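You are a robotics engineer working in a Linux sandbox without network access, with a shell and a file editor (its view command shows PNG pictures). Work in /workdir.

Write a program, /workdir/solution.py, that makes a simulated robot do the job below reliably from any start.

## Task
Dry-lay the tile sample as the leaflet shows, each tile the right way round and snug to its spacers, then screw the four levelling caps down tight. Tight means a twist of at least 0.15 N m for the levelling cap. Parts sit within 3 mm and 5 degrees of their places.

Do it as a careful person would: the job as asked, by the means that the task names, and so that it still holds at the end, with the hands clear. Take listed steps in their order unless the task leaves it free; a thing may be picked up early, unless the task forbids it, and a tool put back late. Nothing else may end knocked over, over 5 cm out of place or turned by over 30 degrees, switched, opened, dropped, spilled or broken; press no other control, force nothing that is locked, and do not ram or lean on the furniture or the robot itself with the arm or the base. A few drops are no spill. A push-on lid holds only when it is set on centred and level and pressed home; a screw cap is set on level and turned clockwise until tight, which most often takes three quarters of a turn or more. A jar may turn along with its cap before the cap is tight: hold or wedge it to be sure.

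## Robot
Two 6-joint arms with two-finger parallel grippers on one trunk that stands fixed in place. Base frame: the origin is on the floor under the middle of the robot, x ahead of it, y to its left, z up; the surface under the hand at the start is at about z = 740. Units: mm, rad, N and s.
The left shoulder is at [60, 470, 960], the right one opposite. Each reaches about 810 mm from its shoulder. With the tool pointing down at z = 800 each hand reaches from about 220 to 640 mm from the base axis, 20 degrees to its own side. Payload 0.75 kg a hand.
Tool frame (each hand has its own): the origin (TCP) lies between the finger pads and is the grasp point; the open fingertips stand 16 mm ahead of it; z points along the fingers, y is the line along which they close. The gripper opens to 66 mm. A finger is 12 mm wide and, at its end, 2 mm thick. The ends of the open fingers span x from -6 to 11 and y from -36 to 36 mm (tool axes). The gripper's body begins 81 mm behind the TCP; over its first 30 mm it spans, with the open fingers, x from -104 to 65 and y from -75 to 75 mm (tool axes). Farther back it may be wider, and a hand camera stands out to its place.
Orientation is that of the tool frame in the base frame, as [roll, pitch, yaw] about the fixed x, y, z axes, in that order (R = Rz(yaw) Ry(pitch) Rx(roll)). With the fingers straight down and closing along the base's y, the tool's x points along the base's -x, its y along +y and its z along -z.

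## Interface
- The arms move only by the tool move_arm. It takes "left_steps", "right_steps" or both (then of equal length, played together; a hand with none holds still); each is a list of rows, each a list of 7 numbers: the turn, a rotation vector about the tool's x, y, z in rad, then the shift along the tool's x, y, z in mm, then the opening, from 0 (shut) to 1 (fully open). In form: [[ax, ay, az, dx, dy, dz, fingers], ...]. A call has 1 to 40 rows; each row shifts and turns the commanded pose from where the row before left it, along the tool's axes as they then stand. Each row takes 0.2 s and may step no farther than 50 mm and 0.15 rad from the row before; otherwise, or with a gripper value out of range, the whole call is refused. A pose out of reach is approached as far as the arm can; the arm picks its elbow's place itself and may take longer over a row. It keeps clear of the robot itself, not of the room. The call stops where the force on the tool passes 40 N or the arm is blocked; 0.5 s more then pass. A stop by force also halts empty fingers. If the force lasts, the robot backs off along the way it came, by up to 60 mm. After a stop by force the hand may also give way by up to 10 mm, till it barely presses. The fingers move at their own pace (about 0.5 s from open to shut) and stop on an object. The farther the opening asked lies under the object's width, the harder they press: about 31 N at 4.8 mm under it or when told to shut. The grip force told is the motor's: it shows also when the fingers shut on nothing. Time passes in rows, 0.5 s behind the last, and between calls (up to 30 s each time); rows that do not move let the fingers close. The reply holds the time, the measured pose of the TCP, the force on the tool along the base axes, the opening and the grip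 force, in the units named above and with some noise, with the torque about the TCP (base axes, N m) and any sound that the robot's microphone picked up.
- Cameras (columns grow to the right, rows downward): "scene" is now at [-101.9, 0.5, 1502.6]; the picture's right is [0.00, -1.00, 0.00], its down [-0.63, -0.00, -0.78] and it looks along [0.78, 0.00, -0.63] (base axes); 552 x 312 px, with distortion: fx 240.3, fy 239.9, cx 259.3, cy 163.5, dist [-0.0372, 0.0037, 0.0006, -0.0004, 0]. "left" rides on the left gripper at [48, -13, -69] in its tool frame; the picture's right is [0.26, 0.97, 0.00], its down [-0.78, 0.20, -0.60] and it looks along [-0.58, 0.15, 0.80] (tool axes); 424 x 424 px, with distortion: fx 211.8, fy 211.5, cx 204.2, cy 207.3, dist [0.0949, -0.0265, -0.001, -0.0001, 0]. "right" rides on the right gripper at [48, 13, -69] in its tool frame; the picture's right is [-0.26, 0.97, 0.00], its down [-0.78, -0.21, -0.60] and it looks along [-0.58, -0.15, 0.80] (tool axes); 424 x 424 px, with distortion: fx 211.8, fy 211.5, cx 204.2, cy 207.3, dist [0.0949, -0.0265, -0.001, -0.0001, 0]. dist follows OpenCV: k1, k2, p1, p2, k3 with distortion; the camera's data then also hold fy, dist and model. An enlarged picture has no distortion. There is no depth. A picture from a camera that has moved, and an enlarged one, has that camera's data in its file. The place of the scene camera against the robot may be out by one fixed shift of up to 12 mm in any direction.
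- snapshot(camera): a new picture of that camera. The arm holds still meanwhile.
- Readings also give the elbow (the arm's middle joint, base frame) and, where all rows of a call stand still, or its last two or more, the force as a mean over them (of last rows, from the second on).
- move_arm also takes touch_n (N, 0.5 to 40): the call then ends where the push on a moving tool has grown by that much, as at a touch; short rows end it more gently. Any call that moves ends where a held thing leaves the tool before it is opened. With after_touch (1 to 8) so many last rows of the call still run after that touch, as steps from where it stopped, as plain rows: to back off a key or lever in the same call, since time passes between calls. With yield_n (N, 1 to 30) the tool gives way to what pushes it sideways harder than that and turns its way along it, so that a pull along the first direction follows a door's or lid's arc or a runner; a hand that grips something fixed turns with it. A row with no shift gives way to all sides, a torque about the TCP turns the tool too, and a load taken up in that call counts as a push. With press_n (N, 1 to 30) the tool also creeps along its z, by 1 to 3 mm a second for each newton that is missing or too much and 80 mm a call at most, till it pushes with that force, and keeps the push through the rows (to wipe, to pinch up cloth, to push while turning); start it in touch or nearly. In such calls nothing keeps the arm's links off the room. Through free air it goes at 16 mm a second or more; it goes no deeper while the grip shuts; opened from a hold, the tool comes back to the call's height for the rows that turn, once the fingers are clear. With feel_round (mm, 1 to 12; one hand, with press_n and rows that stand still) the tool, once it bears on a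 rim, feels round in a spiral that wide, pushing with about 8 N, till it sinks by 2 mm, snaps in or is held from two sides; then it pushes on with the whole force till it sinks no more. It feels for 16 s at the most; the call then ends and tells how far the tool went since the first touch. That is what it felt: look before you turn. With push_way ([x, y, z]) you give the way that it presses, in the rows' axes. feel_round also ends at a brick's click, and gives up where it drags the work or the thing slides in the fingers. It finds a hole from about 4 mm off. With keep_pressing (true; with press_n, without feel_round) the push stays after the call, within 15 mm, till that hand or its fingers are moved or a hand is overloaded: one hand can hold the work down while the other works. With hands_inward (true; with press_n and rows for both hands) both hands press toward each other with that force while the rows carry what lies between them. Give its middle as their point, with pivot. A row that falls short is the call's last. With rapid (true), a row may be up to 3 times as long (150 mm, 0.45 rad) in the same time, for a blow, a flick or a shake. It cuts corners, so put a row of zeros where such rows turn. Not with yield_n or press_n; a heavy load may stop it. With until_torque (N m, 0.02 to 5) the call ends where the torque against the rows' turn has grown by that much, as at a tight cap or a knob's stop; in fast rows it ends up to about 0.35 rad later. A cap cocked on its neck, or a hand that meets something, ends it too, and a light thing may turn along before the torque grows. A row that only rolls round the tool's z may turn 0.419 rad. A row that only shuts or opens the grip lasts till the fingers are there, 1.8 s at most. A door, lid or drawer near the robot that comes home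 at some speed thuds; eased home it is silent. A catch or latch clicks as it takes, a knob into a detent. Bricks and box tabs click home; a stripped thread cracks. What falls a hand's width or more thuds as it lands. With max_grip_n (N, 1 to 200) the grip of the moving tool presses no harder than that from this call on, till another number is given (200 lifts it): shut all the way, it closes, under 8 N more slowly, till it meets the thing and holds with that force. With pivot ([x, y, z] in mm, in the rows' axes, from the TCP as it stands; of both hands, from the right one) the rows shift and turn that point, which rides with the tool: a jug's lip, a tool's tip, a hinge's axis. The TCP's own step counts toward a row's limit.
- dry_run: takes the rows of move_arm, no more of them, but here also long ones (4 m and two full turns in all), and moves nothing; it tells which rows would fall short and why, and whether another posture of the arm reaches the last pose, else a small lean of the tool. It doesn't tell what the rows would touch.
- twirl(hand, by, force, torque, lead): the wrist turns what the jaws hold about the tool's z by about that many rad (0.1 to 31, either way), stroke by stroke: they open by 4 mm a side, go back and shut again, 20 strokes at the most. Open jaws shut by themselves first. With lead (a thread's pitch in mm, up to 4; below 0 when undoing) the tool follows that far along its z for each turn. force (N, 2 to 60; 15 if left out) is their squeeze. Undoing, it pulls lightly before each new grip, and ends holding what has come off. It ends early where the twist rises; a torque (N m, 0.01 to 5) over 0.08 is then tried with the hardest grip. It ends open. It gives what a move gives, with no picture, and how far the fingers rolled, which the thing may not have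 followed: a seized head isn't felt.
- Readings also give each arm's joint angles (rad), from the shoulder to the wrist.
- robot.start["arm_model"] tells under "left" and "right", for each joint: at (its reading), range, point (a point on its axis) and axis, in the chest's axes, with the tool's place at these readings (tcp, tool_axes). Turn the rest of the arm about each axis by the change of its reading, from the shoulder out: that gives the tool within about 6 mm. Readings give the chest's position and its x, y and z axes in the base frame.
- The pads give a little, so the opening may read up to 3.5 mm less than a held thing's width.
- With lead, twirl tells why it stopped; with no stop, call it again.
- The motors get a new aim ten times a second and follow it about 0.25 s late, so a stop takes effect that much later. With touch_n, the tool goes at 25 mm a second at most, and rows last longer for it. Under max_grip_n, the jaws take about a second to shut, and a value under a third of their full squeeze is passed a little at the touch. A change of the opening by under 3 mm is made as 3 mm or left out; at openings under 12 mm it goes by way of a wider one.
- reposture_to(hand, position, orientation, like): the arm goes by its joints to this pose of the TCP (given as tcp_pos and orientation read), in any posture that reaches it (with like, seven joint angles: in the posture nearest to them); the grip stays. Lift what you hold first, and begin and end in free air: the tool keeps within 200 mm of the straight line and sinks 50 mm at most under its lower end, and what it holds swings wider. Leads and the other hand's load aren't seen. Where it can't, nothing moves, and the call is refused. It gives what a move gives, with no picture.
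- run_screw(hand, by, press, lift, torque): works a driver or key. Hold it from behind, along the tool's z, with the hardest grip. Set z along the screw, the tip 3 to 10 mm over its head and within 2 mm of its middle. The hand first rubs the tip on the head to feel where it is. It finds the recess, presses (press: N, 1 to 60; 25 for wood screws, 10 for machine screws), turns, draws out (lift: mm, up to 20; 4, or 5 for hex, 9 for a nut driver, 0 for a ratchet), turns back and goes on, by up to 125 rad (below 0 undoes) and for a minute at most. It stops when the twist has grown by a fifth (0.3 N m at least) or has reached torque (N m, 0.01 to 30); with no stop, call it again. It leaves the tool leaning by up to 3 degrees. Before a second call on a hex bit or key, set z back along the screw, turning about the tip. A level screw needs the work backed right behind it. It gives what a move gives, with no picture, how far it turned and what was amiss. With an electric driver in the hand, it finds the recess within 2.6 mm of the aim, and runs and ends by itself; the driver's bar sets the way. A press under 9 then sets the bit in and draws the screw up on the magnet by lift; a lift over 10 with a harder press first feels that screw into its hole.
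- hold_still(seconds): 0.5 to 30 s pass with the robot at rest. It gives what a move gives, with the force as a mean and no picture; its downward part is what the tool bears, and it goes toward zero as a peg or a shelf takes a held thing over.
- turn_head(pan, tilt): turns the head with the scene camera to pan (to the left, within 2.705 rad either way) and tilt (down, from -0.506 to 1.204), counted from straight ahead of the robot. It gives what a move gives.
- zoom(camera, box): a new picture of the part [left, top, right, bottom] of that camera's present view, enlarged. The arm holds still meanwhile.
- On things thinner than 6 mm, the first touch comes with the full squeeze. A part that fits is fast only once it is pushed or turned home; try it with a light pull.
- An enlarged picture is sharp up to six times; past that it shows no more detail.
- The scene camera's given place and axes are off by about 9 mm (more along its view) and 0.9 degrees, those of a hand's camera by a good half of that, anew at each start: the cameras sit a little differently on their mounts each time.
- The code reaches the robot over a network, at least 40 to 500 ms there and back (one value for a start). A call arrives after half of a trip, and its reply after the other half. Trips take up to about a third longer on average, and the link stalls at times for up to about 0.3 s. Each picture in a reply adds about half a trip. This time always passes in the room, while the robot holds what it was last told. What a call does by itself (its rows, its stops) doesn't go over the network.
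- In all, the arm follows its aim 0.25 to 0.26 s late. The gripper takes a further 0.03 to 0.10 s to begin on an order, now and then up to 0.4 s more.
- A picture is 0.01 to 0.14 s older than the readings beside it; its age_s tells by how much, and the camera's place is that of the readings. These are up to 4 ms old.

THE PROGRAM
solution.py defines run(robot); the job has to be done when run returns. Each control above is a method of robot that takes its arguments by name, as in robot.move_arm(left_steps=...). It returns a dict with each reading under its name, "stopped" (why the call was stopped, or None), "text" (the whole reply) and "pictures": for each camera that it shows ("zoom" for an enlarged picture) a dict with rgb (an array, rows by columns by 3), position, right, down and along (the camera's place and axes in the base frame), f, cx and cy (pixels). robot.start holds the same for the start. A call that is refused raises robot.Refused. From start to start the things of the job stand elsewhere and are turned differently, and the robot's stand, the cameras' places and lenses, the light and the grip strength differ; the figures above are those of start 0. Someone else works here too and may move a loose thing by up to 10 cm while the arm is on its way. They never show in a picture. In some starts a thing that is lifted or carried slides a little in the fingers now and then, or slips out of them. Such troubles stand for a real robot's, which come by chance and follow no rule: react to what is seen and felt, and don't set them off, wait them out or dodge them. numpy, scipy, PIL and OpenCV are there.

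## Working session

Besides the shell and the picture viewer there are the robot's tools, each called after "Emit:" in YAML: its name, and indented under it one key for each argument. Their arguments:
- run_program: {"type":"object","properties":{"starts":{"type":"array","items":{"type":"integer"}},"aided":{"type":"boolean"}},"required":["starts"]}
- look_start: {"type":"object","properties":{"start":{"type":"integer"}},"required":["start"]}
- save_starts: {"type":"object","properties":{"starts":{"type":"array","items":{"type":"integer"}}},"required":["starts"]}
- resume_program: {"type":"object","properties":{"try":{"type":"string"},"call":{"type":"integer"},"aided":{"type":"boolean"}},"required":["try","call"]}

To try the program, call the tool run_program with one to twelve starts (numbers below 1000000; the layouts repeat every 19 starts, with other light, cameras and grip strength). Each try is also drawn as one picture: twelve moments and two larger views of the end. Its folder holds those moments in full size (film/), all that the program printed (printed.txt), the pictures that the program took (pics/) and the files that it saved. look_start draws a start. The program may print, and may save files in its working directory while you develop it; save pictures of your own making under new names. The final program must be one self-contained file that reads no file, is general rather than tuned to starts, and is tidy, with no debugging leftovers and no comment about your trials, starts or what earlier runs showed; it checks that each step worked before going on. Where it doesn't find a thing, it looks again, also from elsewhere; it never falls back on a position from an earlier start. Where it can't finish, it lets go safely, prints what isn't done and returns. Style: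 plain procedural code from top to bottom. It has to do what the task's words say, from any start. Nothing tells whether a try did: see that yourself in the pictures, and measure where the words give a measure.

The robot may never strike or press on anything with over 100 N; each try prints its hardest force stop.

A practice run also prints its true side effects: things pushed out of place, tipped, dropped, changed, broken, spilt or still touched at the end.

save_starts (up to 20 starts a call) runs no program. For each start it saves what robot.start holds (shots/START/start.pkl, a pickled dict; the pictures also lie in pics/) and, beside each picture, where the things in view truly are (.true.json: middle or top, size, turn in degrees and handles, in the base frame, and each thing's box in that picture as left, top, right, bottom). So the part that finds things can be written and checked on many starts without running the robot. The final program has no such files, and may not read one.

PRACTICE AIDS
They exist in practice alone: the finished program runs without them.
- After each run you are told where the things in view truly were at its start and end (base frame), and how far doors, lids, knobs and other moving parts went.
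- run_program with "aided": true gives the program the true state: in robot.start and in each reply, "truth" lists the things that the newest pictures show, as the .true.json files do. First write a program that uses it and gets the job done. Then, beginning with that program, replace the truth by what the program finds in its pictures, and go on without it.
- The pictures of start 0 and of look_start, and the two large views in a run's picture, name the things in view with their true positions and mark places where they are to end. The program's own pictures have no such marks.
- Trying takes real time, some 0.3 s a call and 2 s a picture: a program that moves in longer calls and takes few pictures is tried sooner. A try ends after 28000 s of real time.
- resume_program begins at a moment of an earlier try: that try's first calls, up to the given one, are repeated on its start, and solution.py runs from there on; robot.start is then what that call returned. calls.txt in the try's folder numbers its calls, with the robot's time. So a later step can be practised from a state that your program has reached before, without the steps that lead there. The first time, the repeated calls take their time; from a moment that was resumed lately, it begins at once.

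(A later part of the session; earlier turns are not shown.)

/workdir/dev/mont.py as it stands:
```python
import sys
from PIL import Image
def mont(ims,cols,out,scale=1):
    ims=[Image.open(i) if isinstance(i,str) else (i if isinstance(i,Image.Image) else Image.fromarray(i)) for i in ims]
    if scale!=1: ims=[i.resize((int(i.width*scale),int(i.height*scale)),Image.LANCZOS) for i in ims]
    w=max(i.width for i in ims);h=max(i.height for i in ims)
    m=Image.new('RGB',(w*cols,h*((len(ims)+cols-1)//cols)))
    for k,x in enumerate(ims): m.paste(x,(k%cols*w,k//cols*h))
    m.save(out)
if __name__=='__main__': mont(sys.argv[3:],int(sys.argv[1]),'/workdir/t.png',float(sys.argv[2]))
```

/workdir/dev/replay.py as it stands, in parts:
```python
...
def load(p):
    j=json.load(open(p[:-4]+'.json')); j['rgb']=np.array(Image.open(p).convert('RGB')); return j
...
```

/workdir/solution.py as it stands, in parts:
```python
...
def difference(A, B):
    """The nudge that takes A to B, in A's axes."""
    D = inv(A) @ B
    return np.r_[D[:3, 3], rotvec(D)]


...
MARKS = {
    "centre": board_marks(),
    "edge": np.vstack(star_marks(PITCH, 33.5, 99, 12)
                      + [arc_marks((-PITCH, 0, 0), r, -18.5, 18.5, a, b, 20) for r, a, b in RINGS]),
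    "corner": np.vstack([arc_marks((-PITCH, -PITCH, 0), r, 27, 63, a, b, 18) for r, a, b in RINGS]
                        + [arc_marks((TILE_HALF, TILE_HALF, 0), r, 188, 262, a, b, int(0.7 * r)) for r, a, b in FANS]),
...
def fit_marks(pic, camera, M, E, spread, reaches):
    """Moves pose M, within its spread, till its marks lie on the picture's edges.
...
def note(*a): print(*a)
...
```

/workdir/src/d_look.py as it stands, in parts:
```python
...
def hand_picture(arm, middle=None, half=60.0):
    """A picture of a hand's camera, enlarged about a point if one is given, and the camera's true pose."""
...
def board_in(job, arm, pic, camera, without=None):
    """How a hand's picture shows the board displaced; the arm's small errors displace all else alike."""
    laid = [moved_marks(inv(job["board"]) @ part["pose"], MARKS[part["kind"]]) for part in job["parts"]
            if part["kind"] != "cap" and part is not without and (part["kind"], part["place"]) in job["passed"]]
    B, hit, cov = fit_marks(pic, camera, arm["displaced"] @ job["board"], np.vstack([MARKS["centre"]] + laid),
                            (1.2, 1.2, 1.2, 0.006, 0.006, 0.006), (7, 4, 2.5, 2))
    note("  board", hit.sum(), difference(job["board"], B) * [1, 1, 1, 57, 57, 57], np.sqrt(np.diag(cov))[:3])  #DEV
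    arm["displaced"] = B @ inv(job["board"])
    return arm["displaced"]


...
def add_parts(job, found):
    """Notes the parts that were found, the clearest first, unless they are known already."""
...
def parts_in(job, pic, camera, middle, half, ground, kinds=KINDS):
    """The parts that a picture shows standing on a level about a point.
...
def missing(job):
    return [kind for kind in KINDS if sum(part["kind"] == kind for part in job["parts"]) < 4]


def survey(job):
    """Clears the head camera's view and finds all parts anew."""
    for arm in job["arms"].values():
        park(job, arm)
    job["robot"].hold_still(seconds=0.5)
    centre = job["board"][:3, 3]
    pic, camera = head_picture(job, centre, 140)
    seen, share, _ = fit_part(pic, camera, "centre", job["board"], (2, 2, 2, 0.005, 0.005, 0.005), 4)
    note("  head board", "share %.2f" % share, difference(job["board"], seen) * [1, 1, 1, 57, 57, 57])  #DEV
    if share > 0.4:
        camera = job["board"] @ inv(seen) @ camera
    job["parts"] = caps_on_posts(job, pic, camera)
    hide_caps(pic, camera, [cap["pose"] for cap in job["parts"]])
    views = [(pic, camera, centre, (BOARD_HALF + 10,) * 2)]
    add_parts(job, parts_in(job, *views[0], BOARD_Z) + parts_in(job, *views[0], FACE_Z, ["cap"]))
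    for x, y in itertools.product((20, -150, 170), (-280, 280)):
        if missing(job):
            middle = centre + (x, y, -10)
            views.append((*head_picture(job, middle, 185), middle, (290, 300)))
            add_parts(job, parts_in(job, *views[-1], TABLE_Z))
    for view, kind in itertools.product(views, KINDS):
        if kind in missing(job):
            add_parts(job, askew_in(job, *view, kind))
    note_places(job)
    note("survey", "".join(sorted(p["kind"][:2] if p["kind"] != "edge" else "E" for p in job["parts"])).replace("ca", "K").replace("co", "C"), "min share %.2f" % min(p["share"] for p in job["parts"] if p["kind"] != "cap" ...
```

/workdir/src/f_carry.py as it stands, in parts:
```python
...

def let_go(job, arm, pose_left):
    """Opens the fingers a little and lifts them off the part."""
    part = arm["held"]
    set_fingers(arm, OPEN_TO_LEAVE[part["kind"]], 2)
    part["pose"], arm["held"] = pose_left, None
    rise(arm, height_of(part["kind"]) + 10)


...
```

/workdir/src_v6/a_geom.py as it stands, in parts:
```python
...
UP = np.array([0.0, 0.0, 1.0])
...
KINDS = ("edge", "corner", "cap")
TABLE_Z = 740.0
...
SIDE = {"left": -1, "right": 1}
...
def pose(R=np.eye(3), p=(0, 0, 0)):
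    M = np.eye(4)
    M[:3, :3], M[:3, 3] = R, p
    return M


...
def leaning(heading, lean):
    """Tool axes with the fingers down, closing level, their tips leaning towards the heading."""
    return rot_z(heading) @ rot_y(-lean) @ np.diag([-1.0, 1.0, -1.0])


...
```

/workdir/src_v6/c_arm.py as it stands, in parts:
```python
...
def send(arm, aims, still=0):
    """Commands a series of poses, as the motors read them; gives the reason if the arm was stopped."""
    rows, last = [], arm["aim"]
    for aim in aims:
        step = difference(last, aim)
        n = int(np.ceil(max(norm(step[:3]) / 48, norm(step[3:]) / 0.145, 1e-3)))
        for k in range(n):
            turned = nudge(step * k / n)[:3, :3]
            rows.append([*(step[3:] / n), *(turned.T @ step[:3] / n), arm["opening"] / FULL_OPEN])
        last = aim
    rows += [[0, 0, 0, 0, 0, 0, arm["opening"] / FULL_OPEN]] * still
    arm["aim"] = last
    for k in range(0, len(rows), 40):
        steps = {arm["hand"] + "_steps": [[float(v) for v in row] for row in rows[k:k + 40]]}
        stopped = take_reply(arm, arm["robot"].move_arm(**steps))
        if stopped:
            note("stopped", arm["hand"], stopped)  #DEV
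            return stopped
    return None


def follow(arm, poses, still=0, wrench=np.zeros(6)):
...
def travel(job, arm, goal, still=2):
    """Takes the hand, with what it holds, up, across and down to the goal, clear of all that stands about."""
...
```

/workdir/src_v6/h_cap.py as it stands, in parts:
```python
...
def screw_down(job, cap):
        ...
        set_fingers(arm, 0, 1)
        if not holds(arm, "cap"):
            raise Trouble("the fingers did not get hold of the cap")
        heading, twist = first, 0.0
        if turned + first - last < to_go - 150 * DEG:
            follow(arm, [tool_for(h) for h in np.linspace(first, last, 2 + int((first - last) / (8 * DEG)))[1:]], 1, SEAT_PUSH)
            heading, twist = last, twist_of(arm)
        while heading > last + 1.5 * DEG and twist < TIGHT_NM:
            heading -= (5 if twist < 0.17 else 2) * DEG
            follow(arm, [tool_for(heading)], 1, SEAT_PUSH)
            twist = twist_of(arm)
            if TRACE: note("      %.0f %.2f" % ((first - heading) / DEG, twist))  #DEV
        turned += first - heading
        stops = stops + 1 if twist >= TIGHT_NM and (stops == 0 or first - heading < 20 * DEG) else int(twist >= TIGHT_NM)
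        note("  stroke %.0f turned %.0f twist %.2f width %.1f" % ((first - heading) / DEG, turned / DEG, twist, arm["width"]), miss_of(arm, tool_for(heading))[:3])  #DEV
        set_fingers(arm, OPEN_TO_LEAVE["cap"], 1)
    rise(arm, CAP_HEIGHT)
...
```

View /workdir/runs/045_start5/film.png

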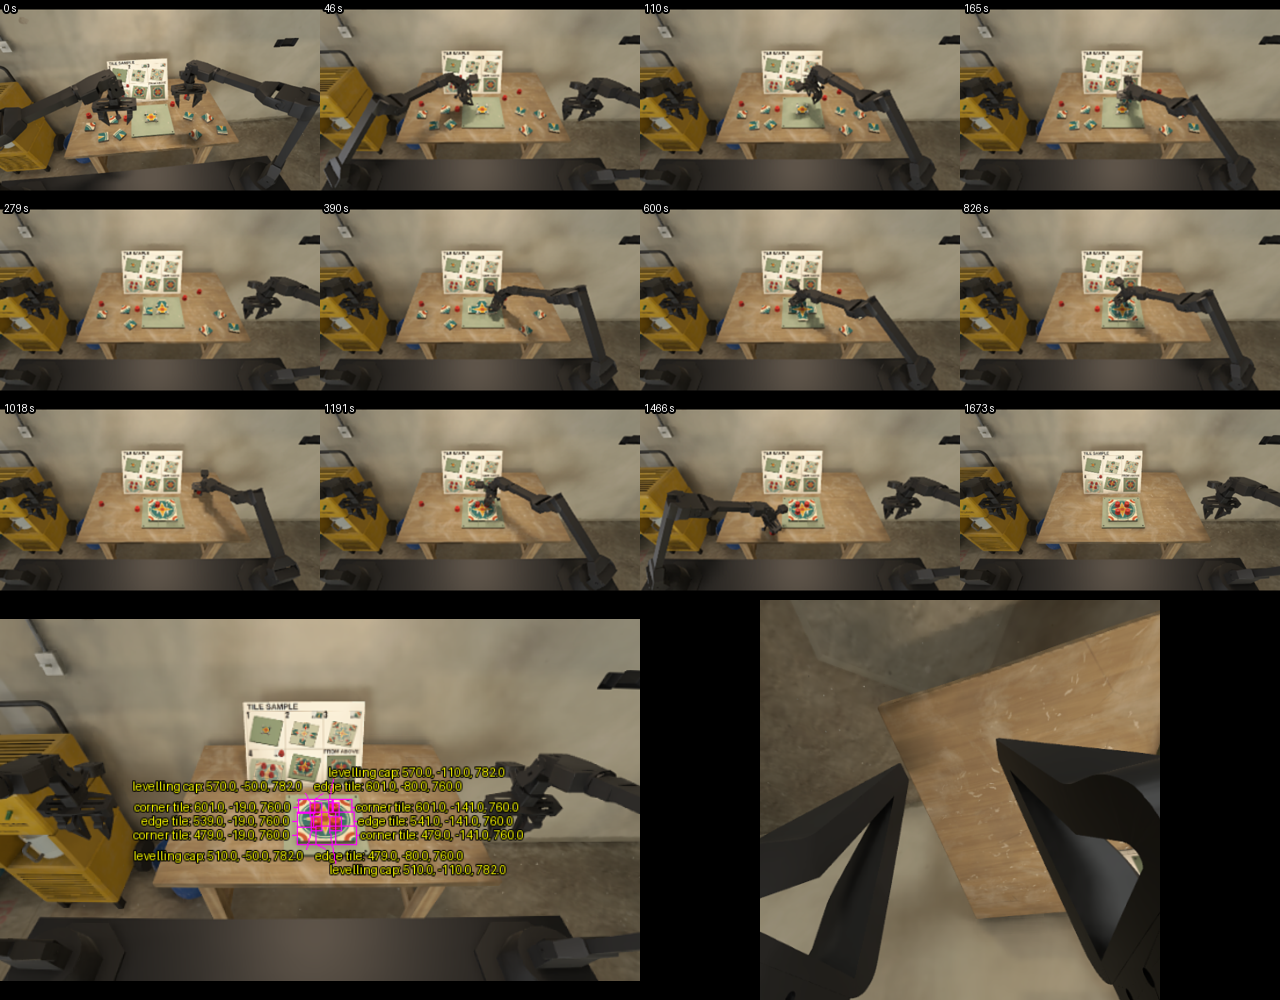

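```bash
cd /workdir && for s in 30 34; do echo == $s; grep -a -B7 -A4 "held thing left" runs/045_start$s/printed.txt | cut -c1-170 | head -16; done; echo == 12; grep -a -B22 "ASKEW" runs/045_start12/printed.txt | cut -c1-150; echo == 10;  grep -a -B12 "turned too far" runs/045_start10/printed.txt | cut -c1-150
```

```text
== 30
  travel right [ 430.1  -413.8   789.02] miss [-1.68  0.49 -0.08] rows 11
  measure edge share 1.00 [-0.58 -0.61  0.35  0.22  0.04 -0.22]
  go right [ 430.7  -413.21  762.37] miss [-1.68 -0.13  0.04]
  settled 1 [0.29 0.12 0.43] [ 0.13 -0.13  0.05]
  go right [ 430.7  -413.21  744.37] miss [-0.26 -0.74 -0.  ]
  settled 0 [-0.26 -0.74 -0.  ] [-0.16 -0.02 -0.03]
  go right [ 432.23 -412.83  762.16] miss [-1.95 -0.53  0.59]
stopped right stopped in row 12 (right hand): the held thing left the tool; the commanded pose is now the measured one
Trying anew: the right arm was stopped: stopped in row 12 (right hand): the held thing left the tool; the commanded pose is now the measured one.
  go right [ 509.06 -219.1   816.99] miss [-6.28 -3.33 -9.72]
  travel right [ 305.6 -470.   945. ] miss [-2.76 -1.67 -4.3 ] rows 17
  park lag [-0.15  0.09 -0.18 -0.78  0.53  0.67]
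  head board share 0.93 [-0.03  0.09  0.08  0.   -0.01  0.01]
== 34
  travel right [ 342.35 -406.49  789.02] miss [-2.6  -0.79 -1.16] rows 16
  measure edge share 1.00 [-1.93  0.92  0.19  0.09  0.12 -0.16]
  go right [ 344.32 -405.67  762.21] miss [-3.57 -0.55 -1.97]
  settled 1 [ 0.72 -0.01  0.34] [-0.11 -0.02 -0.16]
  go right [ 344.32 -405.67  744.21] miss [-3.18 -0.98 -0.11]
  settled 2 [ 1.15 -0.46 -0.33] [ 0.37 -0.9   0.3 ]
  go right [ 343.44 -404.88  762.54] miss [-2.46 -1.74 -0.24]
stopped right stopped in row 7 (right hand): the held thing left the tool; the commanded pose is now the measured one
Trying anew: the right arm was stopped: stopped in row 7 (right hand): the held thing left the tool; the commanded pose is now the measured one.
  go right [ 405.5  -340.8   815.39] miss [-4.66 -1.86 -5.5 ]
  travel right [ 305.6 -470.   945. ] miss [-3.81 -0.96 -4.93] rows 15
  park lag [-0.18 -0.24  0.16 -0.14  0.35 -0.34]
  head board share 0.95 [ 0.01  0.02  0.02  0.   -0.01 -0.01]
== 12
  settled 2 [-0.52  0.73 -0.45] [ 0.03 -0.26  0.36]
  go left [420.16 159.05 763.86] miss [-1.51 -1.29  1.91]
  travel left [575.16  -9.04 775.37] miss [ 0.17 -1.98  1.29] rows 14
  measure edge share 0.92 [ 2.01  0.76  0.75  0.19 -0.47 -0.19]
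  settled 1 [0.46 0.55 1.08] [ 0.3  -0.33  0.14]
  not settled [-1.52  1.41 -5.15] [ 0.82  0.56 -0.4 ]
  go left [577.58 -12.63 787.13] miss [ 3.94  0.68 -0.62]
saved down_edge1_1 at clock 252.9
press plan right ((39, -6, 50, 0, 0), 0) cost 3.5
  travel left [305.6 470.  945. ] miss [10.83 -1.15 24.08] rows 26
  park lag [ 3.21  0.18 -5.95 -3.12  5.43  4.2 ]
  travel right [580.3  -20.65 785.15] miss [ 0.87 -0.64  0.25] rows 27
  board 138 [ 0.62 -1.04  0.07 -0.21 -0.03 -0.1 ] [0.19 0.08 0.16]
  measure edge share 0.99 [-2.11  0.02  5.85 -0.01 10.88  1.19]
  settled 1 [ 0.07 -0.49  2.9 ] [0.16 0.1  0.82]
  measure edge share 0.98 [-0.61 -0.27 -0.    0.06 10.97  0.09]
  board 92 [ 1.09 -1.47  0.17 -0.24 -0.06 -0.19] [0.29 0.11 0.19]
  slide edge 1 [ 9.48 -4.31  3.9 ] slip [-9.06 -4.66 -1.24] rim -1 room 9 t 271 [7.98 3.04 2.5 ]
  go right [576.12 -13.87 793.12] miss [-0.44 -0.39 -1.22]
  travel right [ 305.6 -470.   945. ] miss [ 0.07 -0.43 -1.04] rows 26
  park lag [-0.45 -0.43 -0.37  0.25  0.09 -0.5 ]
  head board share 0.93 [-0.05 -0.   -0.03 -0.   -0.01  0.01]
survey EEEEKKKKCCCC min share 1.00 ASKEW edge [582. -25. 769.] 11 e0(0.0 -0.6 -0.3)
== 10
  not settled [ 0.48 -1.39 -1.12] [-0.   -0.06  0.01]
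  not settled [-1.39  1.59  1.05] [0.73 0.33 0.35]
  not settled [ 0.02 -0.01 -1.42] [ 0.24 -0.24  0.54]
  not settled [-0.03 -1.5  -0.81] [ 0.18 -0.03 -0.06]
  not settled [-0.43 -0.19 -1.09] [ 0.58  0.18 -0.33]
  settled 1 [0.02 0.17 0.11] [ 0.38 -0.24  0.49]
  not settled [ 0.76 -0.71  0.18] [ 0.39 -0.4  -0.05]
  post over [-0.85  1.04 25.67] [-0.9  0. ]
  post gap [ 1.46  0.46 21.84]
  go right [461.56 -72.06 811.23] miss [-0.55  0.17 -0.6 ]
  measure cap share 0.75 [ 0.16  0.03  0.38 -0.05  0.78 -0.  ]
  board 463 [-0.43  0.18  0.68 -0.13  0.01  0.02] [0.03 0.03 0.04]
Trying anew: the cap has turned too far in the fingers.
```

```bash
cd /workdir && for f in runs/0{2[5-9],3?,4[0-25]}_start*/printed.txt; do awk -v f=$f '/^plan (edge|corner|cap|tidy)/{n++; k=$2} /^stopped.*held thing left|slipped out/{print f, "carry", n, k}' $f; done; ls -d runs/0{34,35,45}_start* | wc -l
```

```text
runs/035_start5/printed.txt carry 3 edge
runs/038_start5/printed.txt carry  
runs/042_start5/printed.txt carry 2 edge
runs/042_start5/printed.txt carry 2 edge
runs/045_start30/printed.txt carry 3 edge
runs/045_start34/printed.txt carry 3 edge
20
```

```bash
cd /workdir && ls -d runs/03[45]_start1; f=$(ls -d runs/03[45]_start1 | tail -1); ls $f | grep -v "pkl" | tr '\n' ' '; grep -a "Trying\|^plan cap\|^model\|^board" $f/printed.txt | cut -c1-170 | uniq -c | tail; python3 - <<E
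import pickle,glob,numpy as np
fs=sorted(glob.glob('$f/cycle*.pkl'),key=lambda s:int(s.split('cycle')[1][:-4]))
for f in fs[0],fs[-1]:
    j=pickle.load(open(f,'rb'))
    for p in j['parts']:
        if p['kind']=='cap':
            x=p['pose'][:3,3]; print(x.round(),[round(np.hypot(*(x-a['model'][12:15]-(60,470 if h=='left' else -470,0))[:2])) for h,a in j['arms'].items()])
    print()
E
```

```text
runs/034_start1
calls.txt film film.png pics printed.txt solution.py       1 board [534.57 -62.53 769.34] 0.7305494123711632 0.9134615384615384
      1 model left 0.44 [-0.38 -0.06 -0.13 -1.11  1.72 -3.65] [-0.84  1.47 -2.51] [-0.1  -0.46  0.07] [-7.12 11.29 -2.65] [ 0.03 -0.07 -0.  ]
      1 model right 0.36 [ 0.04  0.06 -0.09  1.71 -1.27  4.09] [-1.49  0.8   2.82] [-0.41  0.04  0.08] [-4.3  11.28 -0.26] [ 0.04 -0.05  0.02]
      1 plan cap 0 cost 19.8 of 17.9 right arrives [ 639.82 -321.76]
      1 plan cap 3 cost 21.1 of 14.4 right arrives [ 614.74 -212.86]
      1 plan cap 1 cost 27.3 of 13.7 left arrives [593.68  89.63]
      1 plan cap 2 cost 93.0 of 13.4 left relay [747.12 267.97]
      1 Trying anew: the cap is no longer where it was seen.
      6 Trying anew: no cap lies where a hand can take it.
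[ 640. -322.  768.] [995, 600]
[ 615. -213.  768.] [893, 611]
[747. 268. 768.] [726, 1003]
[594.  90. 768.] [668, 768]

[565. -32. 796.] [725, 665]
[566. -93. 797.] [770, 628]
[504. -32. 796.] [684, 619]
[800. 274. 768.] [776, 1045]
```

```bash
cd /workdir && ls shots | tr '\n' ' '; python3 - <<'E'
import json,glob,numpy as np
rng=np.random.default_rng(0)
tot={}
for s in range(19):
    fs=glob.glob('shots/%d/pics/*scene.true.json'%s)
    if not fs: continue
    T=json.load(open(fs[0])); T=T if isinstance(T,list) else T.get('things',T)
    row=[]
    for t in T:
        if 'tile' in t['name'] or 'cap' in t['name']:
            c=np.array(t.get('centre',t.get('middle')))[:2]
            d=lambda p: np.minimum(np.hypot(p[...,0]-60,p[...,1]-470),np.hypot(p[...,0]-60,p[...,1]+470))
            a=rng.uniform(0,6.283,2000); r=rng.uniform(40,80,2000)
            D=d(c+np.c_[r*np.cos(a),r*np.sin(a)])
            k='cap' if 'cap' in t['name'] else 'tile'
            for lim in (690,710,735,760,785): tot.setdefault((k,lim),[]).append((D>lim).mean())
            if d(c)>660: row.append('%s %.0f'%(k,d(c)))
    print(s,row)
for k,v in tot.items(): print(k,round(np.mean(v),4))
E
```

```text
0 1 10 11 12 13 14 15 16 17 18 2 3 4 5 6 7 8 9 0 ['cap 666']
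1 ['cap 731', 'cap 672']
2 ['cap 682']
3 ['cap 664', 'cap 714']
4 ['cap 684', 'cap 677']
5 ['cap 677']
6 []
7 []
8 ['cap 682', 'cap 697']
9 ['cap 675']
10 []
11 ['cap 669']
12 ['cap 690']
13 ['cap 731']
14 ['cap 696']
15 []
16 ['cap 705']
17 ['cap 676']
18 ['cap 717']
('tile', 690) 0.0001
('tile', 710) 0.0
('tile', 735) 0.0
('tile', 760) 0.0
('tile', 785) 0.0
('cap', 690) 0.1888
('cap', 710) 0.1123
('cap', 735) 0.0505
('cap', 760) 0.0179
('cap', 785) 0.0038
```

```bash
cd /workdir && for s in 5 10 33; do echo == $s; grep -a "^      [0-9]\|^  stroke\|^screw" runs/045_start$s/printed.txt | awk '/^screw/{printf "\n%s %s: ",$2,$3;next} /^  stroke/{printf "|[%s] ",$6;next} {printf "%s ",$2}' | sed 's/0\././g' | awk '{n=length($0); print substr($0,1,8) "..." substr($0,n-210>9?n-210:9)}'; done; python3 - <<'E'
import pickle,glob,collections,re
c=collections.Counter()
for f in glob.glob('/workdir/runs/045_*/log.pkl'):
    for h,a,r in pickle.load(open(f,'rb')):
        for l in r['text'].splitlines():
            if 'sound' in l.lower() or 'heard' in l.lower(): c[f[19:27],re.sub(r'[\d.]+','#',l)[:80]]+=1
print(c)
E
```

```text
== 5
...
0 right:...18] |[.14] |[.14] |[.15] |[.09] |[.14] |[.09] |[-.03] .13 .16 .12 .12 .11 .10 .04 .08 .10 .09 .05 .08 .10 .12 .11 .18 .11 .18 .16 |[.16] .19 .16 .18 .21 .12 .18 .15 .04 .14 .09 .09 .29 .34 .43 |[.43] .42 |[.42] 
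3 right:....11] |[.17] |[.15] |[.09] |[.06] |[.12] |[.12] |[.12] .08 .14 .11 .17 .09 .13 .11 .10 .09 .10 .07 .14 .09 .08 .12 .15 .13 .17 .13 |[.13] .12 .10 .09 .10 .09 .10 .10 .16 .45 |[.45] .26 .20 .21 .27 .32 .48 |[.48] 
1 right:...[.11] |[.10] |[.11] |[.11] |[.14] |[.13] |[.09] |[.10] |[.11] .15 .15 .09 .10 .12 .15 .13 .10 .12 .09 .11 .14 .12 .06 .16 .08 .14 .13 |[.13] .11 .10 .14 .12 .12 .09 .11 .10 .09 .12 .12 .34 .45 |[.45] .45 |[.45] 
2 right:... |[.13] |[.07] |[.09] |[.11] |[.12] |[.12] |[.12] .10 .10 .10 .11 .12 .10 .11 .07 .10 .07 .13 .17 .10 .12 .08 .17 .15 .09 .10 |[.10] .07 .09 .09 .10 .07 .11 .11 .09 .08 .08 .15 .23 .24 .30 .36 |[.36] .37 |[.37] 
== 10
...
0 right:... |[.12] |[.00] |[.10] |[.14] |[.14] |[.12] |[.10] .12 .20 .14 .13 .11 .06 .10 .11 .07 .06 .10 .12 .12 .09 .10 .11 .15 .11 .14 |[.14] .16 .17 .16 .15 .16 .09 .11 .07 .11 .21 .25 .21 .34 .35 .49 |[.49] .50 |[.50] 
3 right:...[.10] |[.09] |[.09] |[.13] |[.08] |[.13] |[.08] |[.08] |[.10] .08 .11 .13 .12 .09 .06 .08 .03 .06 .07 .09 .08 .07 .10 .12 .11 .13 .09 |[.09] .13 .13 .11 .09 .09 .09 .08 .10 .07 .07 .07 .34 .42 |[.42] .53 |[.53] 
1 right:...3] |[.11] |[.14] |[.11] |[.12] |[.10] |[.09] |[.08] |[.10] |[.11] .14 .12 .15 .09 .08 .08 .08 .10 .06 .10 .13 .11 .10 .08 .09 .08 .13 .13 |[.13] .11 .06 .05 .08 .08 .08 .07 .06 .06 .08 .10 .38 |[.38] .56 |[.56] 
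2 right:...[.11] |[.05] |[.12] |[.11] |[.07] |[.10] |[.10] |[.07] |[.10] .11 .13 .06 .09 .07 .07 .10 .09 .10 .11 .06 .09 .09 .07 .10 .09 .08 .04 |[.04] .07 .11 .07 .09 .07 .07 .11 .06 .07 .07 .15 .30 .37 |[.37] .40 |[.40] 
== 33
...
0 left: ...12] |[.13] |[.08] |[.21] |[.13] |[.17] |[.20] .18 .16 .17 .09 .16 .15 .11 .09 .09 .05 .09 .08 .10 .14 .11 .18 .12 .19 .17 .17 .20 .22 |[.22] .21 .13 .15 .15 .16 .14 .11 .10 .10 .08 .12 .35 .45 |[.45] .79 |[.79] 
3 right:... |[.15] |[.15] |[.22] |[.18] |[.11] |[.13] |[.15] .16 .17 .13 .09 .13 .08 .10 .10 .09 .09 .10 .15 .17 .11 .09 |[.09] .15 .17 .15 .13 .06 .11 .01 .05 .07 .16 .13 .20 .33 .22 .20 .21 .24 .38 |[.38] .31 .37 |[.37] 
1 left: ...6] |[.12] |[.12] |[.14] |[.11] |[.13] |[.10] |[.08] |[.13] |[.09] .12 .12 .12 .09 .11 .12 .10 .08 .06 .07 .12 .12 .12 .14 .13 .09 .10 .12 |[.12] .15 .09 .08 .15 .10 .09 .08 .10 .15 .34 .28 .49 |[.49] .52 |[.52] 
2 right:...] |[.12] |[.15] |[.12] |[.14] |[.14] |[.15] |[.16] |[.15] .16 .14 .12 .08 .15 .15 .12 .03 .05 .12 .12 .12 .13 .13 .14 .13 .17 .16 .18 |[.18] .09 .14 .11 .14 .20 .08 .12 .07 .06 .21 .20 .34 .57 |[.57] .40 |[.40] 
Counter()
```

```bash
cd /workdir && python3 - <<'E'
p='src/d_look.py'; s=open(p).read()
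s=s.replace('''def survey(job):
    """Clears the head camera's view and finds all parts anew."""
''','''def view_from_above(job, arm, point):
    """A picture of a hand's camera from over a point of the table: picture, camera, and the middle and size of its field."""
    travel(job, arm, pose(leaning(0.0, 0.0), point + 140 * UP), still=4)
    return (*hand_picture(arm), point + (120, 0, 0), (170, 200))


def survey(job):
    """Clears the head camera's view and finds all parts anew; for any that it misses, the hands' cameras look too."""
''')
s=s.replace('''    for view, kind in itertools.product(views, KINDS):
        if kind in missing(job):
''','''    for arm, x in itertools.product(job["arms"].values(), (-190, -60)):
        if missing(job) and arm["views"]:
            views.append(view_from_above(job, arm, centre + (x, -270 * SIDE[arm["hand"]], 0)))
            add_parts(job, parts_in(job, *views[-1], TABLE_Z))
    for view, kind in itertools.product(views, KINDS):
        if kind in missing(job):
''')
open(p,'w').write(s)
p='src/h_cap.py'; s=open(p).read()
s=s.replace("(5 if twist < 0.17 else 2)","(5 if twist < 0.17 and not stops else 2)")
open(p,'w').write(s)
p='src/c_arm.py'; s=open(p).read()
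s=s.replace('''    arm["aim"] = last
    for k in range(0, len(rows), 40):''','''    for k in range(0, len(rows), 40):''')
s=s.replace('''            return stopped
    return None
''','''            return stopped
    arm["aim"] = last
    return None
''')
open(p,'w').write(s)
E
cat > dev/x7.py <<'E'
# the head camera is blinded to the table, to practise the search with the hands' cameras
_hp, _survey = head_picture, survey
BLIND = {"on": False, "n": 0}
def head_picture(job, middle, half):
    pic, camera = _hp(job, middle, half)
    if half == 185 and BLIND["on"]: pic["rgb"] = pic["rgb"] * 0 + 90
    return pic, camera
def survey(job):
    _survey(job)
    ref = [dict(p) for p in job["parts"]]
    if job["arms"]["left"]["views"]:
        BLIND["on"] = True; t = time.time(); _survey(job); BLIND["on"] = False
        for p in ref:
            q = min([q for q in job["parts"] if q["kind"] == p["kind"]] or [None], key=lambda q: 0 if q is None else norm((q["pose"] - p["pose"])[:3, 3]))
            print("CMP", p["kind"], p["pose"][:2, 3].round(), q and ((q["pose"] - p["pose"])[:3, 3].round(1), round(q["share"], 2), q["askew"]))
        print("CMP n", len(job["parts"]), time.time() - t)
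ROUNDS = 1
_run = run
def run(robot):
    try: _run(robot)
    except Exception:
        import traceback; print(traceback.format_exc())
    finally: print("\n" * 3000)
E
./build.sh dev/x7.py; python3 - <<'E'
import pickle,glob,collections,re
c=collections.Counter()
for f in glob.glob('/workdir/runs/045_*/log.pkl'):
    for h,a,r in pickle.load(open(f,'rb')):
        for w in ('thud','crack','click'):
            if w in r['text']: c[f[18:27],w]+=1
print(c); print(sorted(r))
E
```

```text
Counter()
['chest axes', 'chest position', 'clock', 'head pan, tilt', 'left_elbow', 'left_finger_force', 'left_force', 'left_ft_torque', 'left_grip_width', 'left_joint angles', 'left_orientation', 'left_tcp_pos', 'right_elbow', 'right_finger_force', 'right_force', 'right_ft_torque', 'right_grip_width', 'right_joint angles', 'right_orientation', 'right_tcp_pos', 'stopped', 'text']
```

Emit:
run_program:
  starts: [39,44]
  aided: true

```text
start 39: the program ran to its end; ended at 173 s after 78 calls; force stops 0; side effects: none; picture: runs/046_start39/film.png
truly, at the start (base frame, mm): edge tile middle [418.0, 113.0, 748.0], turned 77.0 degrees; corner tile middle [394.0, 248.0, 748.0], turned 30.0 degrees; edge tile middle [423.0, -423.0, 748.0], turned 10.0 degrees; corner tile middle [372.0, -300.0, 748.0], turned -89.0 degrees; edge tile middle [518.0, 334.0, 748.0], turned -134.0 degrees; corner tile middle [531.0, 179.0, 748.0], turned -162.0 degrees; edge tile middle [485.0, -297.0, 748.0], turned -148.0 degrees; corner tile middle [529.0, -396.0, 748.0], turned 127.0 degrees; levelling cap middle [756.0, 247.0, 754.0], turned 89.0 degrees; levelling cap middle [601.0, 71.0, 754.0], turned 59.0 degrees; levelling cap middle [618.0, -231.0, 754.0],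 turned -63.0 degrees; levelling cap middle [641.0, -340.0, 754.0], turned -88.0 degrees
truly, at the end (base frame, mm): edge tile middle [418.0, 113.0, 748.0], turned 77.0 degrees; corner tile middle [394.0, 248.0, 748.0], turned 30.0 degrees; edge tile middle [423.0, -423.0, 748.0], turned 10.0 degrees; corner tile middle [372.0, -300.0, 748.0], turned -89.0 degrees; edge tile middle [518.0, 334.0, 748.0], turned -134.0 degrees; corner tile middle [531.0, 179.0, 748.0], turned -162.0 degrees; edge tile middle [552.0, -278.0, 748.0], turned -146.0 degrees; corner tile middle [529.0, -396.0, 748.0], turned 127.0 degrees; levelling cap middle [756.0, 247.0, 754.0], turned 89.0 degrees; levelling cap middle [601.0, 71.0, 754.0], turned 59.0 degrees; levelling cap middle [618.0, -231.0, 754.0], turned -63.0 degrees; levelling cap middle [641.0, -340.0, 754.0], turned -88.0 degrees; leaflet middle [800.0, -140.0, 873.0], turned -84.0 degrees

start 44: the program ran to its end; ended at 250 s after 108 calls; force stops 0; side effects: none; picture: runs/046_start44/film.png
truly, at the start (base frame, mm): edge tile middle [362.0, 140.0, 748.0], turned 0.0 degrees; corner tile middle [367.0, 355.0, 748.0], turned 149.0 degrees; edge tile middle [280.0, -300.0, 748.0], turned -126.0 degrees; corner tile middle [305.0, -212.0, 748.0], turned -97.0 degrees; edge tile middle [465.0, 259.0, 748.0], turned 119.0 degrees; corner tile middle [475.0, 170.0, 748.0], turned -170.0 degrees; edge tile middle [399.0, -244.0, 748.0], turned 118.0 degrees; corner tile middle [405.0, -386.0, 748.0], turned -8.0 degrees; levelling cap middle [572.0, 348.0, 754.0], turned -93.0 degrees; levelling cap middle [570.0, 272.0, 754.0], turned 170.0 degrees; levelling cap middle [520.0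, -191.0, 754.0], turned -116.0 degrees; levelling cap middle [539.0, -252.0, 754.0], turned -96.0 degrees
truly, at the end (base frame, mm): edge tile middle [362.0, 140.0, 748.0], turned 0.0 degrees; corner tile middle [367.0, 355.0, 748.0], turned 149.0 degrees; edge tile middle [501.0, -31.0, 760.0], turned -90.0 degrees; corner tile middle [305.0, -212.0, 748.0], turned -97.0 degrees; edge tile middle [465.0, 259.0, 748.0], turned 119.0 degrees; corner tile middle [475.0, 170.0, 748.0], turned -170.0 degrees; edge tile middle [399.0, -244.0, 748.0], turned 118.0 degrees; corner tile middle [405.0, -386.0, 748.0], turned -8.0 degrees; levelling cap middle [572.0, 348.0, 754.0], turned -93.0 degrees; levelling cap middle [570.0, 272.0, 754.0], turned 170.0 degrees; levelling cap middle [520.0, -191.0, 754.0], turned -116.0 degrees; levelling cap middle [539.0, -252.0, 754.0], turned -96.0 degrees; leaflet middle [757.0, -24.0, 873.0], turned -82.0 degrees
```

```bash
cd /workdir; grep -a "CMP\|Trying\|Traceback" runs/046_start39/printed.txt runs/046_start44/printed.txt -h | sed 's/array//; s/np.float64//; s/np.False_/F/' | cut -c1-120; ls runs/046_start39/pics | tail -22 | grep png | tr '\n' ' '
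```

```text
CMP edge [ 398. -439.] (([-0.4,  0.2, -0. ]), (1.0), False)
CMP edge [ 461. -313.] (([-0.7, -0.1,  0. ]), (1.0), False)
CMP corner [ 347. -315.] (([-0.2, -0.1,  0. ]), (1.0), False)
CMP corner [ 504. -413.] (([-0.8,  0.2,  0. ]), (1.0), False)
CMP cap [ 617. -359.] (([-1.1, -0. , -0. ]), (0.88), False)
CMP cap [ 595. -249.] (([-1.3, -0. ,  0. ]), (0.55), False)
CMP edge [399.  99.] (([ 0.9, -0. ,  0. ]), (0.7), False)
CMP edge [501. 318.] (([-0.5, -0.5,  0. ]), (0.93), False)
CMP corner [377. 234.] (([ 0.4, -0.3,  0. ]), (1.0), False)
CMP corner [513. 162.] (([-0.5,  0.1,  0. ]), (1.0), False)
CMP cap [739. 228.] (([-0.5, -0.4, -0. ]), (0.81), False)
CMP cap [581.  54.] (([157.3, 173.9,  -0. ]), (0.81), False)
CMP n 11 21.226651906967163
Trying anew: the edge is no longer where it was seen.
CMP edge [ 393. -241.] (([-0.4,  0.7, -0. ]), (1.0), False)
CMP edge [ 274. -297.] (([-0.1,  1. , -0. ]), (1.0), False)
CMP corner [ 399. -384.] (([-0.6,  1.2,  0. ]), (1.0), False)
CMP corner [ 299. -209.] (([-0.1,  0.6,  0. ]), (0.98), False)
CMP cap [ 534. -249.] (([-0.6,  0.8, -0. ]), (0.91), False)
CMP cap [ 514. -188.] (([-0.5,  0.7, -0. ]), (0.91), False)
CMP edge [356. 143.] (([-0.4,  0.5, -0. ]), (1.0), False)
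CMP edge [459. 263.] (([-1.4, -0.9,  0. ]), (1.0), False)
CMP corner [468. 173.] (([-1.9, -0.5,  0. ]), (1.0), False)
CMP corner [360. 359.] (([-0.3, -1.1,  0. ]), (1.0), False)
CMP cap [566. 352.] (([-2.2, -1.9, -0. ]), (0.88), False)
CMP cap [563. 277.] (([-2.4, -1.4, -0. ]), (0.86), False)
CMP n 12 20.212531805038452
070_zoom.png 072_zoom.png 073_zoom.png 074_zoom.png 075_zoom.png 076_zoom.png 079_left.png 081_left.png 083_right.png 086_right.png 091_right.png 
```

```bash
cd /workdir && python3 dev/mont.py 2 1.0 runs/046_start39/pics/079_left.png runs/046_start39/pics/081_left.png
```

```text
(no output)
```

View /workdir/t.png

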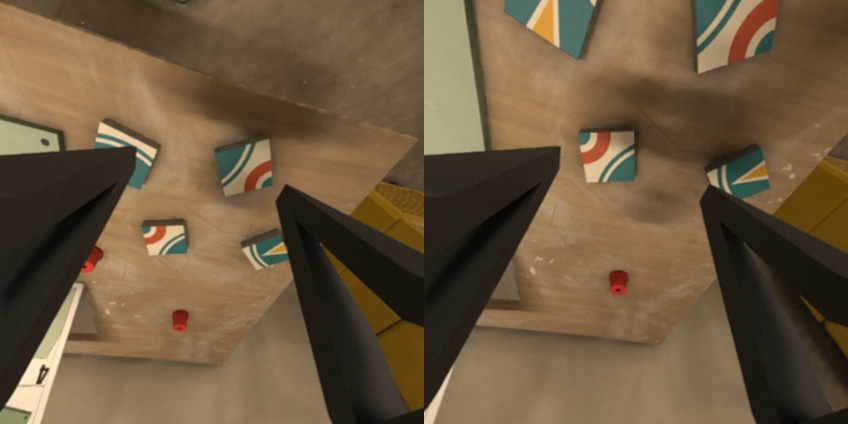

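```bash
cd /workdir && python3 - <<'E'
p='src/d_look.py'; s=open(p).read()
s=s.replace('''    for arm, x in itertools.product(job["arms"].values(), (-190, -60)):
        if missing(job) and arm["views"]:
            views.append(view_from_above(job, arm, centre + (x, -270 * SIDE[arm["hand"]], 0)))
''','''    for arm, (x, y) in itertools.product(job["arms"].values(), ((-190, 270), (-90, 180), (-60, 310))):
        if missing(job) and arm["views"]:
            views.append(view_from_above(job, arm, centre + (x, -y * SIDE[arm["hand"]], 0)))
''')
s=s.replace('''    B, hit, cov = fit_marks(pic, camera, arm["displaced"] @ job["board"], np.vstack([MARKS["centre"]] + laid),
                            (1.2, 1.2, 1.2, 0.006, 0.006, 0.006), (7, 4, 2.5, 2))
    note("  board", hit.sum(), difference(job["board"], B) * [1, 1, 1, 57, 57, 57], np.sqrt(np.diag(cov))[:3])  #DEV
    arm["displaced"] = B @ inv(job["board"])
''','''    seen = fit_marks(pic, camera, arm["displaced"] @ job["board"], np.vstack([MARKS["centre"]] + laid),
                     (1.2, 1.2, 1.2, 0.006, 0.006, 0.006), (7, 4, 2.5, 2))[0]
    note("  board", difference(job["board"], seen) * [1, 1, 1, 57, 57, 57])  #DEV
    arm["displaced"] = seen @ inv(job["board"])
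''')
open(p,'w').write(s)
E
cat > final.sh <<'E'
#!/bin/bash
# the finished program: the sources without their development lines
cd /workdir; cat src/[a-z]_*.py | grep -v '#DEV' > solution.py
python3 - <<'P'
import ast,re,collections
s=open('/workdir/solution.py').read(); t=ast.parse(s)
names=collections.Counter(re.findall(r'[A-Za-z_]\w*',s))
top=[n.name for n in t.body if isinstance(n,(ast.FunctionDef,ast.ClassDef))]+[x.id for n in t.body if isinstance(n,ast.Assign) for g in n.targets for x in ast.walk(g) if isinstance(x,ast.Name)]
print('unused top:',[n for n in top if names[n]<2])
for f in t.body:
    if isinstance(f,ast.FunctionDef):
        st={x.id for x in ast.walk(f) if isinstance(x,ast.Name) and isinstance(x.ctx,ast.Store)}|{a.arg for a in f.args.args}
        ld={x.id for x in ast.walk(f) if isinstance(x,ast.Name) and isinstance(x.ctx,ast.Load)}
        if st-ld-{'_'}: print('unused in',f.name,st-ld-{'_'})
        import builtins
        allargs={a.arg for x in ast.walk(f) if isinstance(x,(ast.FunctionDef,ast.Lambda)) for a in x.args.args}|{x.name for x in ast.walk(f) if isinstance(x,(ast.FunctionDef,ast.ExceptHandler))}
        imp={(a.asname or a.name) for n in t.body if isinstance(n,(ast.Import,ast.ImportFrom)) for a in n.names}
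        und=ld-st-allargs-set(top)-imp-set(dir(builtins))
        if und: print('undefined in',f.name,und)
print(len(s.splitlines()),'lines; longest',sorted(len(l) for l in s.splitlines())[-5:],'over 120:',sum(len(l)>120 for l in s.splitlines()))
P
E
chmod +x final.sh; ./final.sh; awk 'length>120{print FILENAME":"FNR": "length}' <(cat solution.py) | wc -l
```

```text
unused top: []
unused in let_go {'job'}
1815 lines; longest [134, 136, 149, 152, 165] over 120: 33
33
```

```bash
cd /workdir && sed -i 's/def let_go(job, arm, pose_left)/def let_go(arm, pose_left)/; s/let_go(job, arm, /let_go(arm, /' src/*.py && awk 'length>120 && !/#DEV/{print FILENAME":"FNR":"$0}' src/*.py | cut -c5-
```

```text
c_arm.py:31:    return model[:6] + np.array([0, model[15] * 3 * (np.sin(q[1] + ELBOW_SET) - 0.8), model[16] * (2 * fore + tool - 2.3),
c_arm.py:250:        prisms += [prism(M @ shift(0, 0, POST_TOP), 0, 0, POST_RADIUS), prism(low, SPACER_ARM, 1.5), prism(low, 1.5, SPACER_ARM)]
c_arm.py:264:    prisms = spacers(job) + [prism(board, TILE_HALF, TILE_HALF), prism(board @ shift(0, 0, -TILE_THICK), BOARD_HALF, BOARD_HALF)]
c_arm.py:324:            take_reply(arm, robot.reposture_to(hand=hand, position=aim[:3, 3].tolist(), like=arm["reply"][hand + "_joint angles"],
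d_look.py:52:    hide_caps(pic, camera, [true_pose(arm) @ part["in_tool"] if part is arm["held"] else part["pose"] for part in job["parts"]
d_look.py:74:        for guess in tile_candidates(pic, camera, "centre", (500, 0, FACE_Z), (200, 300), np.arange(-40, 45, 8) * DEG, 3):
d_look.py:81:                job["board"] = flat(*(seen[:2, 3] + 0.6 * ray[:2] / ray[2] * (FACE_Z - seen[2, 3])), FACE_Z, yaw_of(seen))
d_look.py:177:    view = hand_picture(arm, apply(guess, (0, 0, -CAP_HEIGHT / 2)), 40 + doubt) if kind == "cap" else tile_picture(job, arm)
d_look.py:223:                   and (not part["askew"] or part["kind"] == other["kind"] and norm((part["pose"] - other["pose"])[:3, 3]) < 15)
d_look.py:260:    tilts = [np.r_[0, 0, 0, tilt * rot_z(k * 60 * DEG)[:, 0]] for k, tilt in [(0, 0)] + list(itertools.product(range(6), (0.25, 0.55)))]
d_look.py:268:            if good_fit(kind, share) and -6 < M[2, 3] - height_of(kind) - TABLE_Z < 65 and tilt_of(M) < 55 * DEG and not laid:
d_look.py:294:        fits = [fit_part(pic, camera, "cap", shift(0, 0, height) @ place_of(job, "cap", k), (0.3, 0.3, 4, 0, 0, 0), 3)[:2]
d_look.py:313:    """A picture of a hand's camera from over a point of the table: picture, camera, and the middle and size of its field."""
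e_plan.py:26:    return [(8 * (lean / 40) ** 4 + min(abs(along), 4) + 1.5 * raised, grip_of(kind, k * QUARTER, lean * DEG, along, raised))
e_plan.py:72:        offsets = [(x, side * y, -side * yaw, 0.35 * np.hypot(x, y) + 6 * (y > 12) + SWING_COST * (yaw - 2.5)) for x, y, yaw, side in itertools.product(
e_plan.py:94:                best = min(best, (cost + hand_cost(job, arm, M @ to_tool, OPEN_TO_LEAVE[kind], prisms), M), key=lambda way: way[0])
e_plan.py:107:                for i in range(len(headings)) for j in range(i + 4, min(i + 19, len(headings)))), key=lambda stroke: stroke[0])
e_plan.py:158:            then = min(cost + 1.5 * way_to_hold(job, arm, part, M, grip, OPEN_TO_TAKE[kind] + 4)[0] for cost, arm, grip, _ in endings)
e_plan.py:177:            if cost + more < best[0] and clearance(moved_balls(goal, part_balls(part["kind"])), around(job, part, goal)) > 8:
e_plan.py:186:    """The next move that brings a loose part to place k: part, arm, grip, its pose now and after; and whether it arrives."""
e_plan.py:221:    return TILE_HALF - abs(apply(inv(grip), [LOW_TIP + (0, side * (opening / 2 + 1), 0) for side in (-1, 1)])[:, :2]).max()
e_plan.py:229:            job["arms"].values(), (23, 30, 35, 39, 42), (0, -6, 6, -12, 12, -20, 20, -30, 30), (56, 50, 43, 36, 28, 20, 13), (0, -8, -16, -23), (0, -6, 6, -12, 12)):
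f_carry.py:81:    pic, camera = hand_picture(arm, (true_pose(arm) @ part["in_tool"])[:3, 3] - (0, 0, 14) if kind == "cap" else None, 45)
g_slide.py:64:    behind = (went @ radial) / (stroke @ radial) * abs(stroke @ tangential) - went @ tangential * np.sign(stroke @ tangential)
g_slide.py:126:    """The offsets that a tile is to pass under one press: till it is in front of its place, or from there till it is in."""
g_slide.py:151:    hold = {"lag": 0.8, "friction": DRAG_N, "rock": 0.0, "z": seen[2, 3], "lean": np.arccos(-G[2, 2]), "wrench": np.array([0, 0, -PRESS_N, 0, 0, 0])}
h_cap.py:7:SEARCH = [(-0.9, 0)] * 3 + [(-0.9, 0) + r * rot_z(a * DEG)[:2, 0] for r in (1.2, 2.2) for a in (0, 180, 60, 240, 120, 300)]
h_cap.py:47:            follow(arm, [cap_over(arm, post, gap) for gap in np.arange(POST_TOP - 8, THREAD_START - 3, -2)], 2, SEAT_PUSH)
h_cap.py:50:                turns = [turn for turn in np.arange(-5, -31, -5) * DEG if can_reach(arm, cap_over(arm, post, THREAD_START, turn))]
h_cap.py:89:            follow(arm, [tool_for(h) for h in np.linspace(first, last, 2 + int((first - last) / (8 * DEG)))[1:]], 1, SEAT_PUSH)
h_cap.py:97:        stops = stops + 1 if twist >= TIGHT_NM and (stops == 0 or first - heading < 20 * DEG) else int(twist >= TIGHT_NM)
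z_main.py:87:            place = next((place for place in undone if place[0] == undone[0][0] and job["attempts"][place] < ATTEMPTS), None)
z_main.py:107:    undone = [PLACE_NAMES[kind] % SIDES[kind == "edge"][k] for kind in KINDS for k in range(4) if (kind, k) not in job["passed"]]
```

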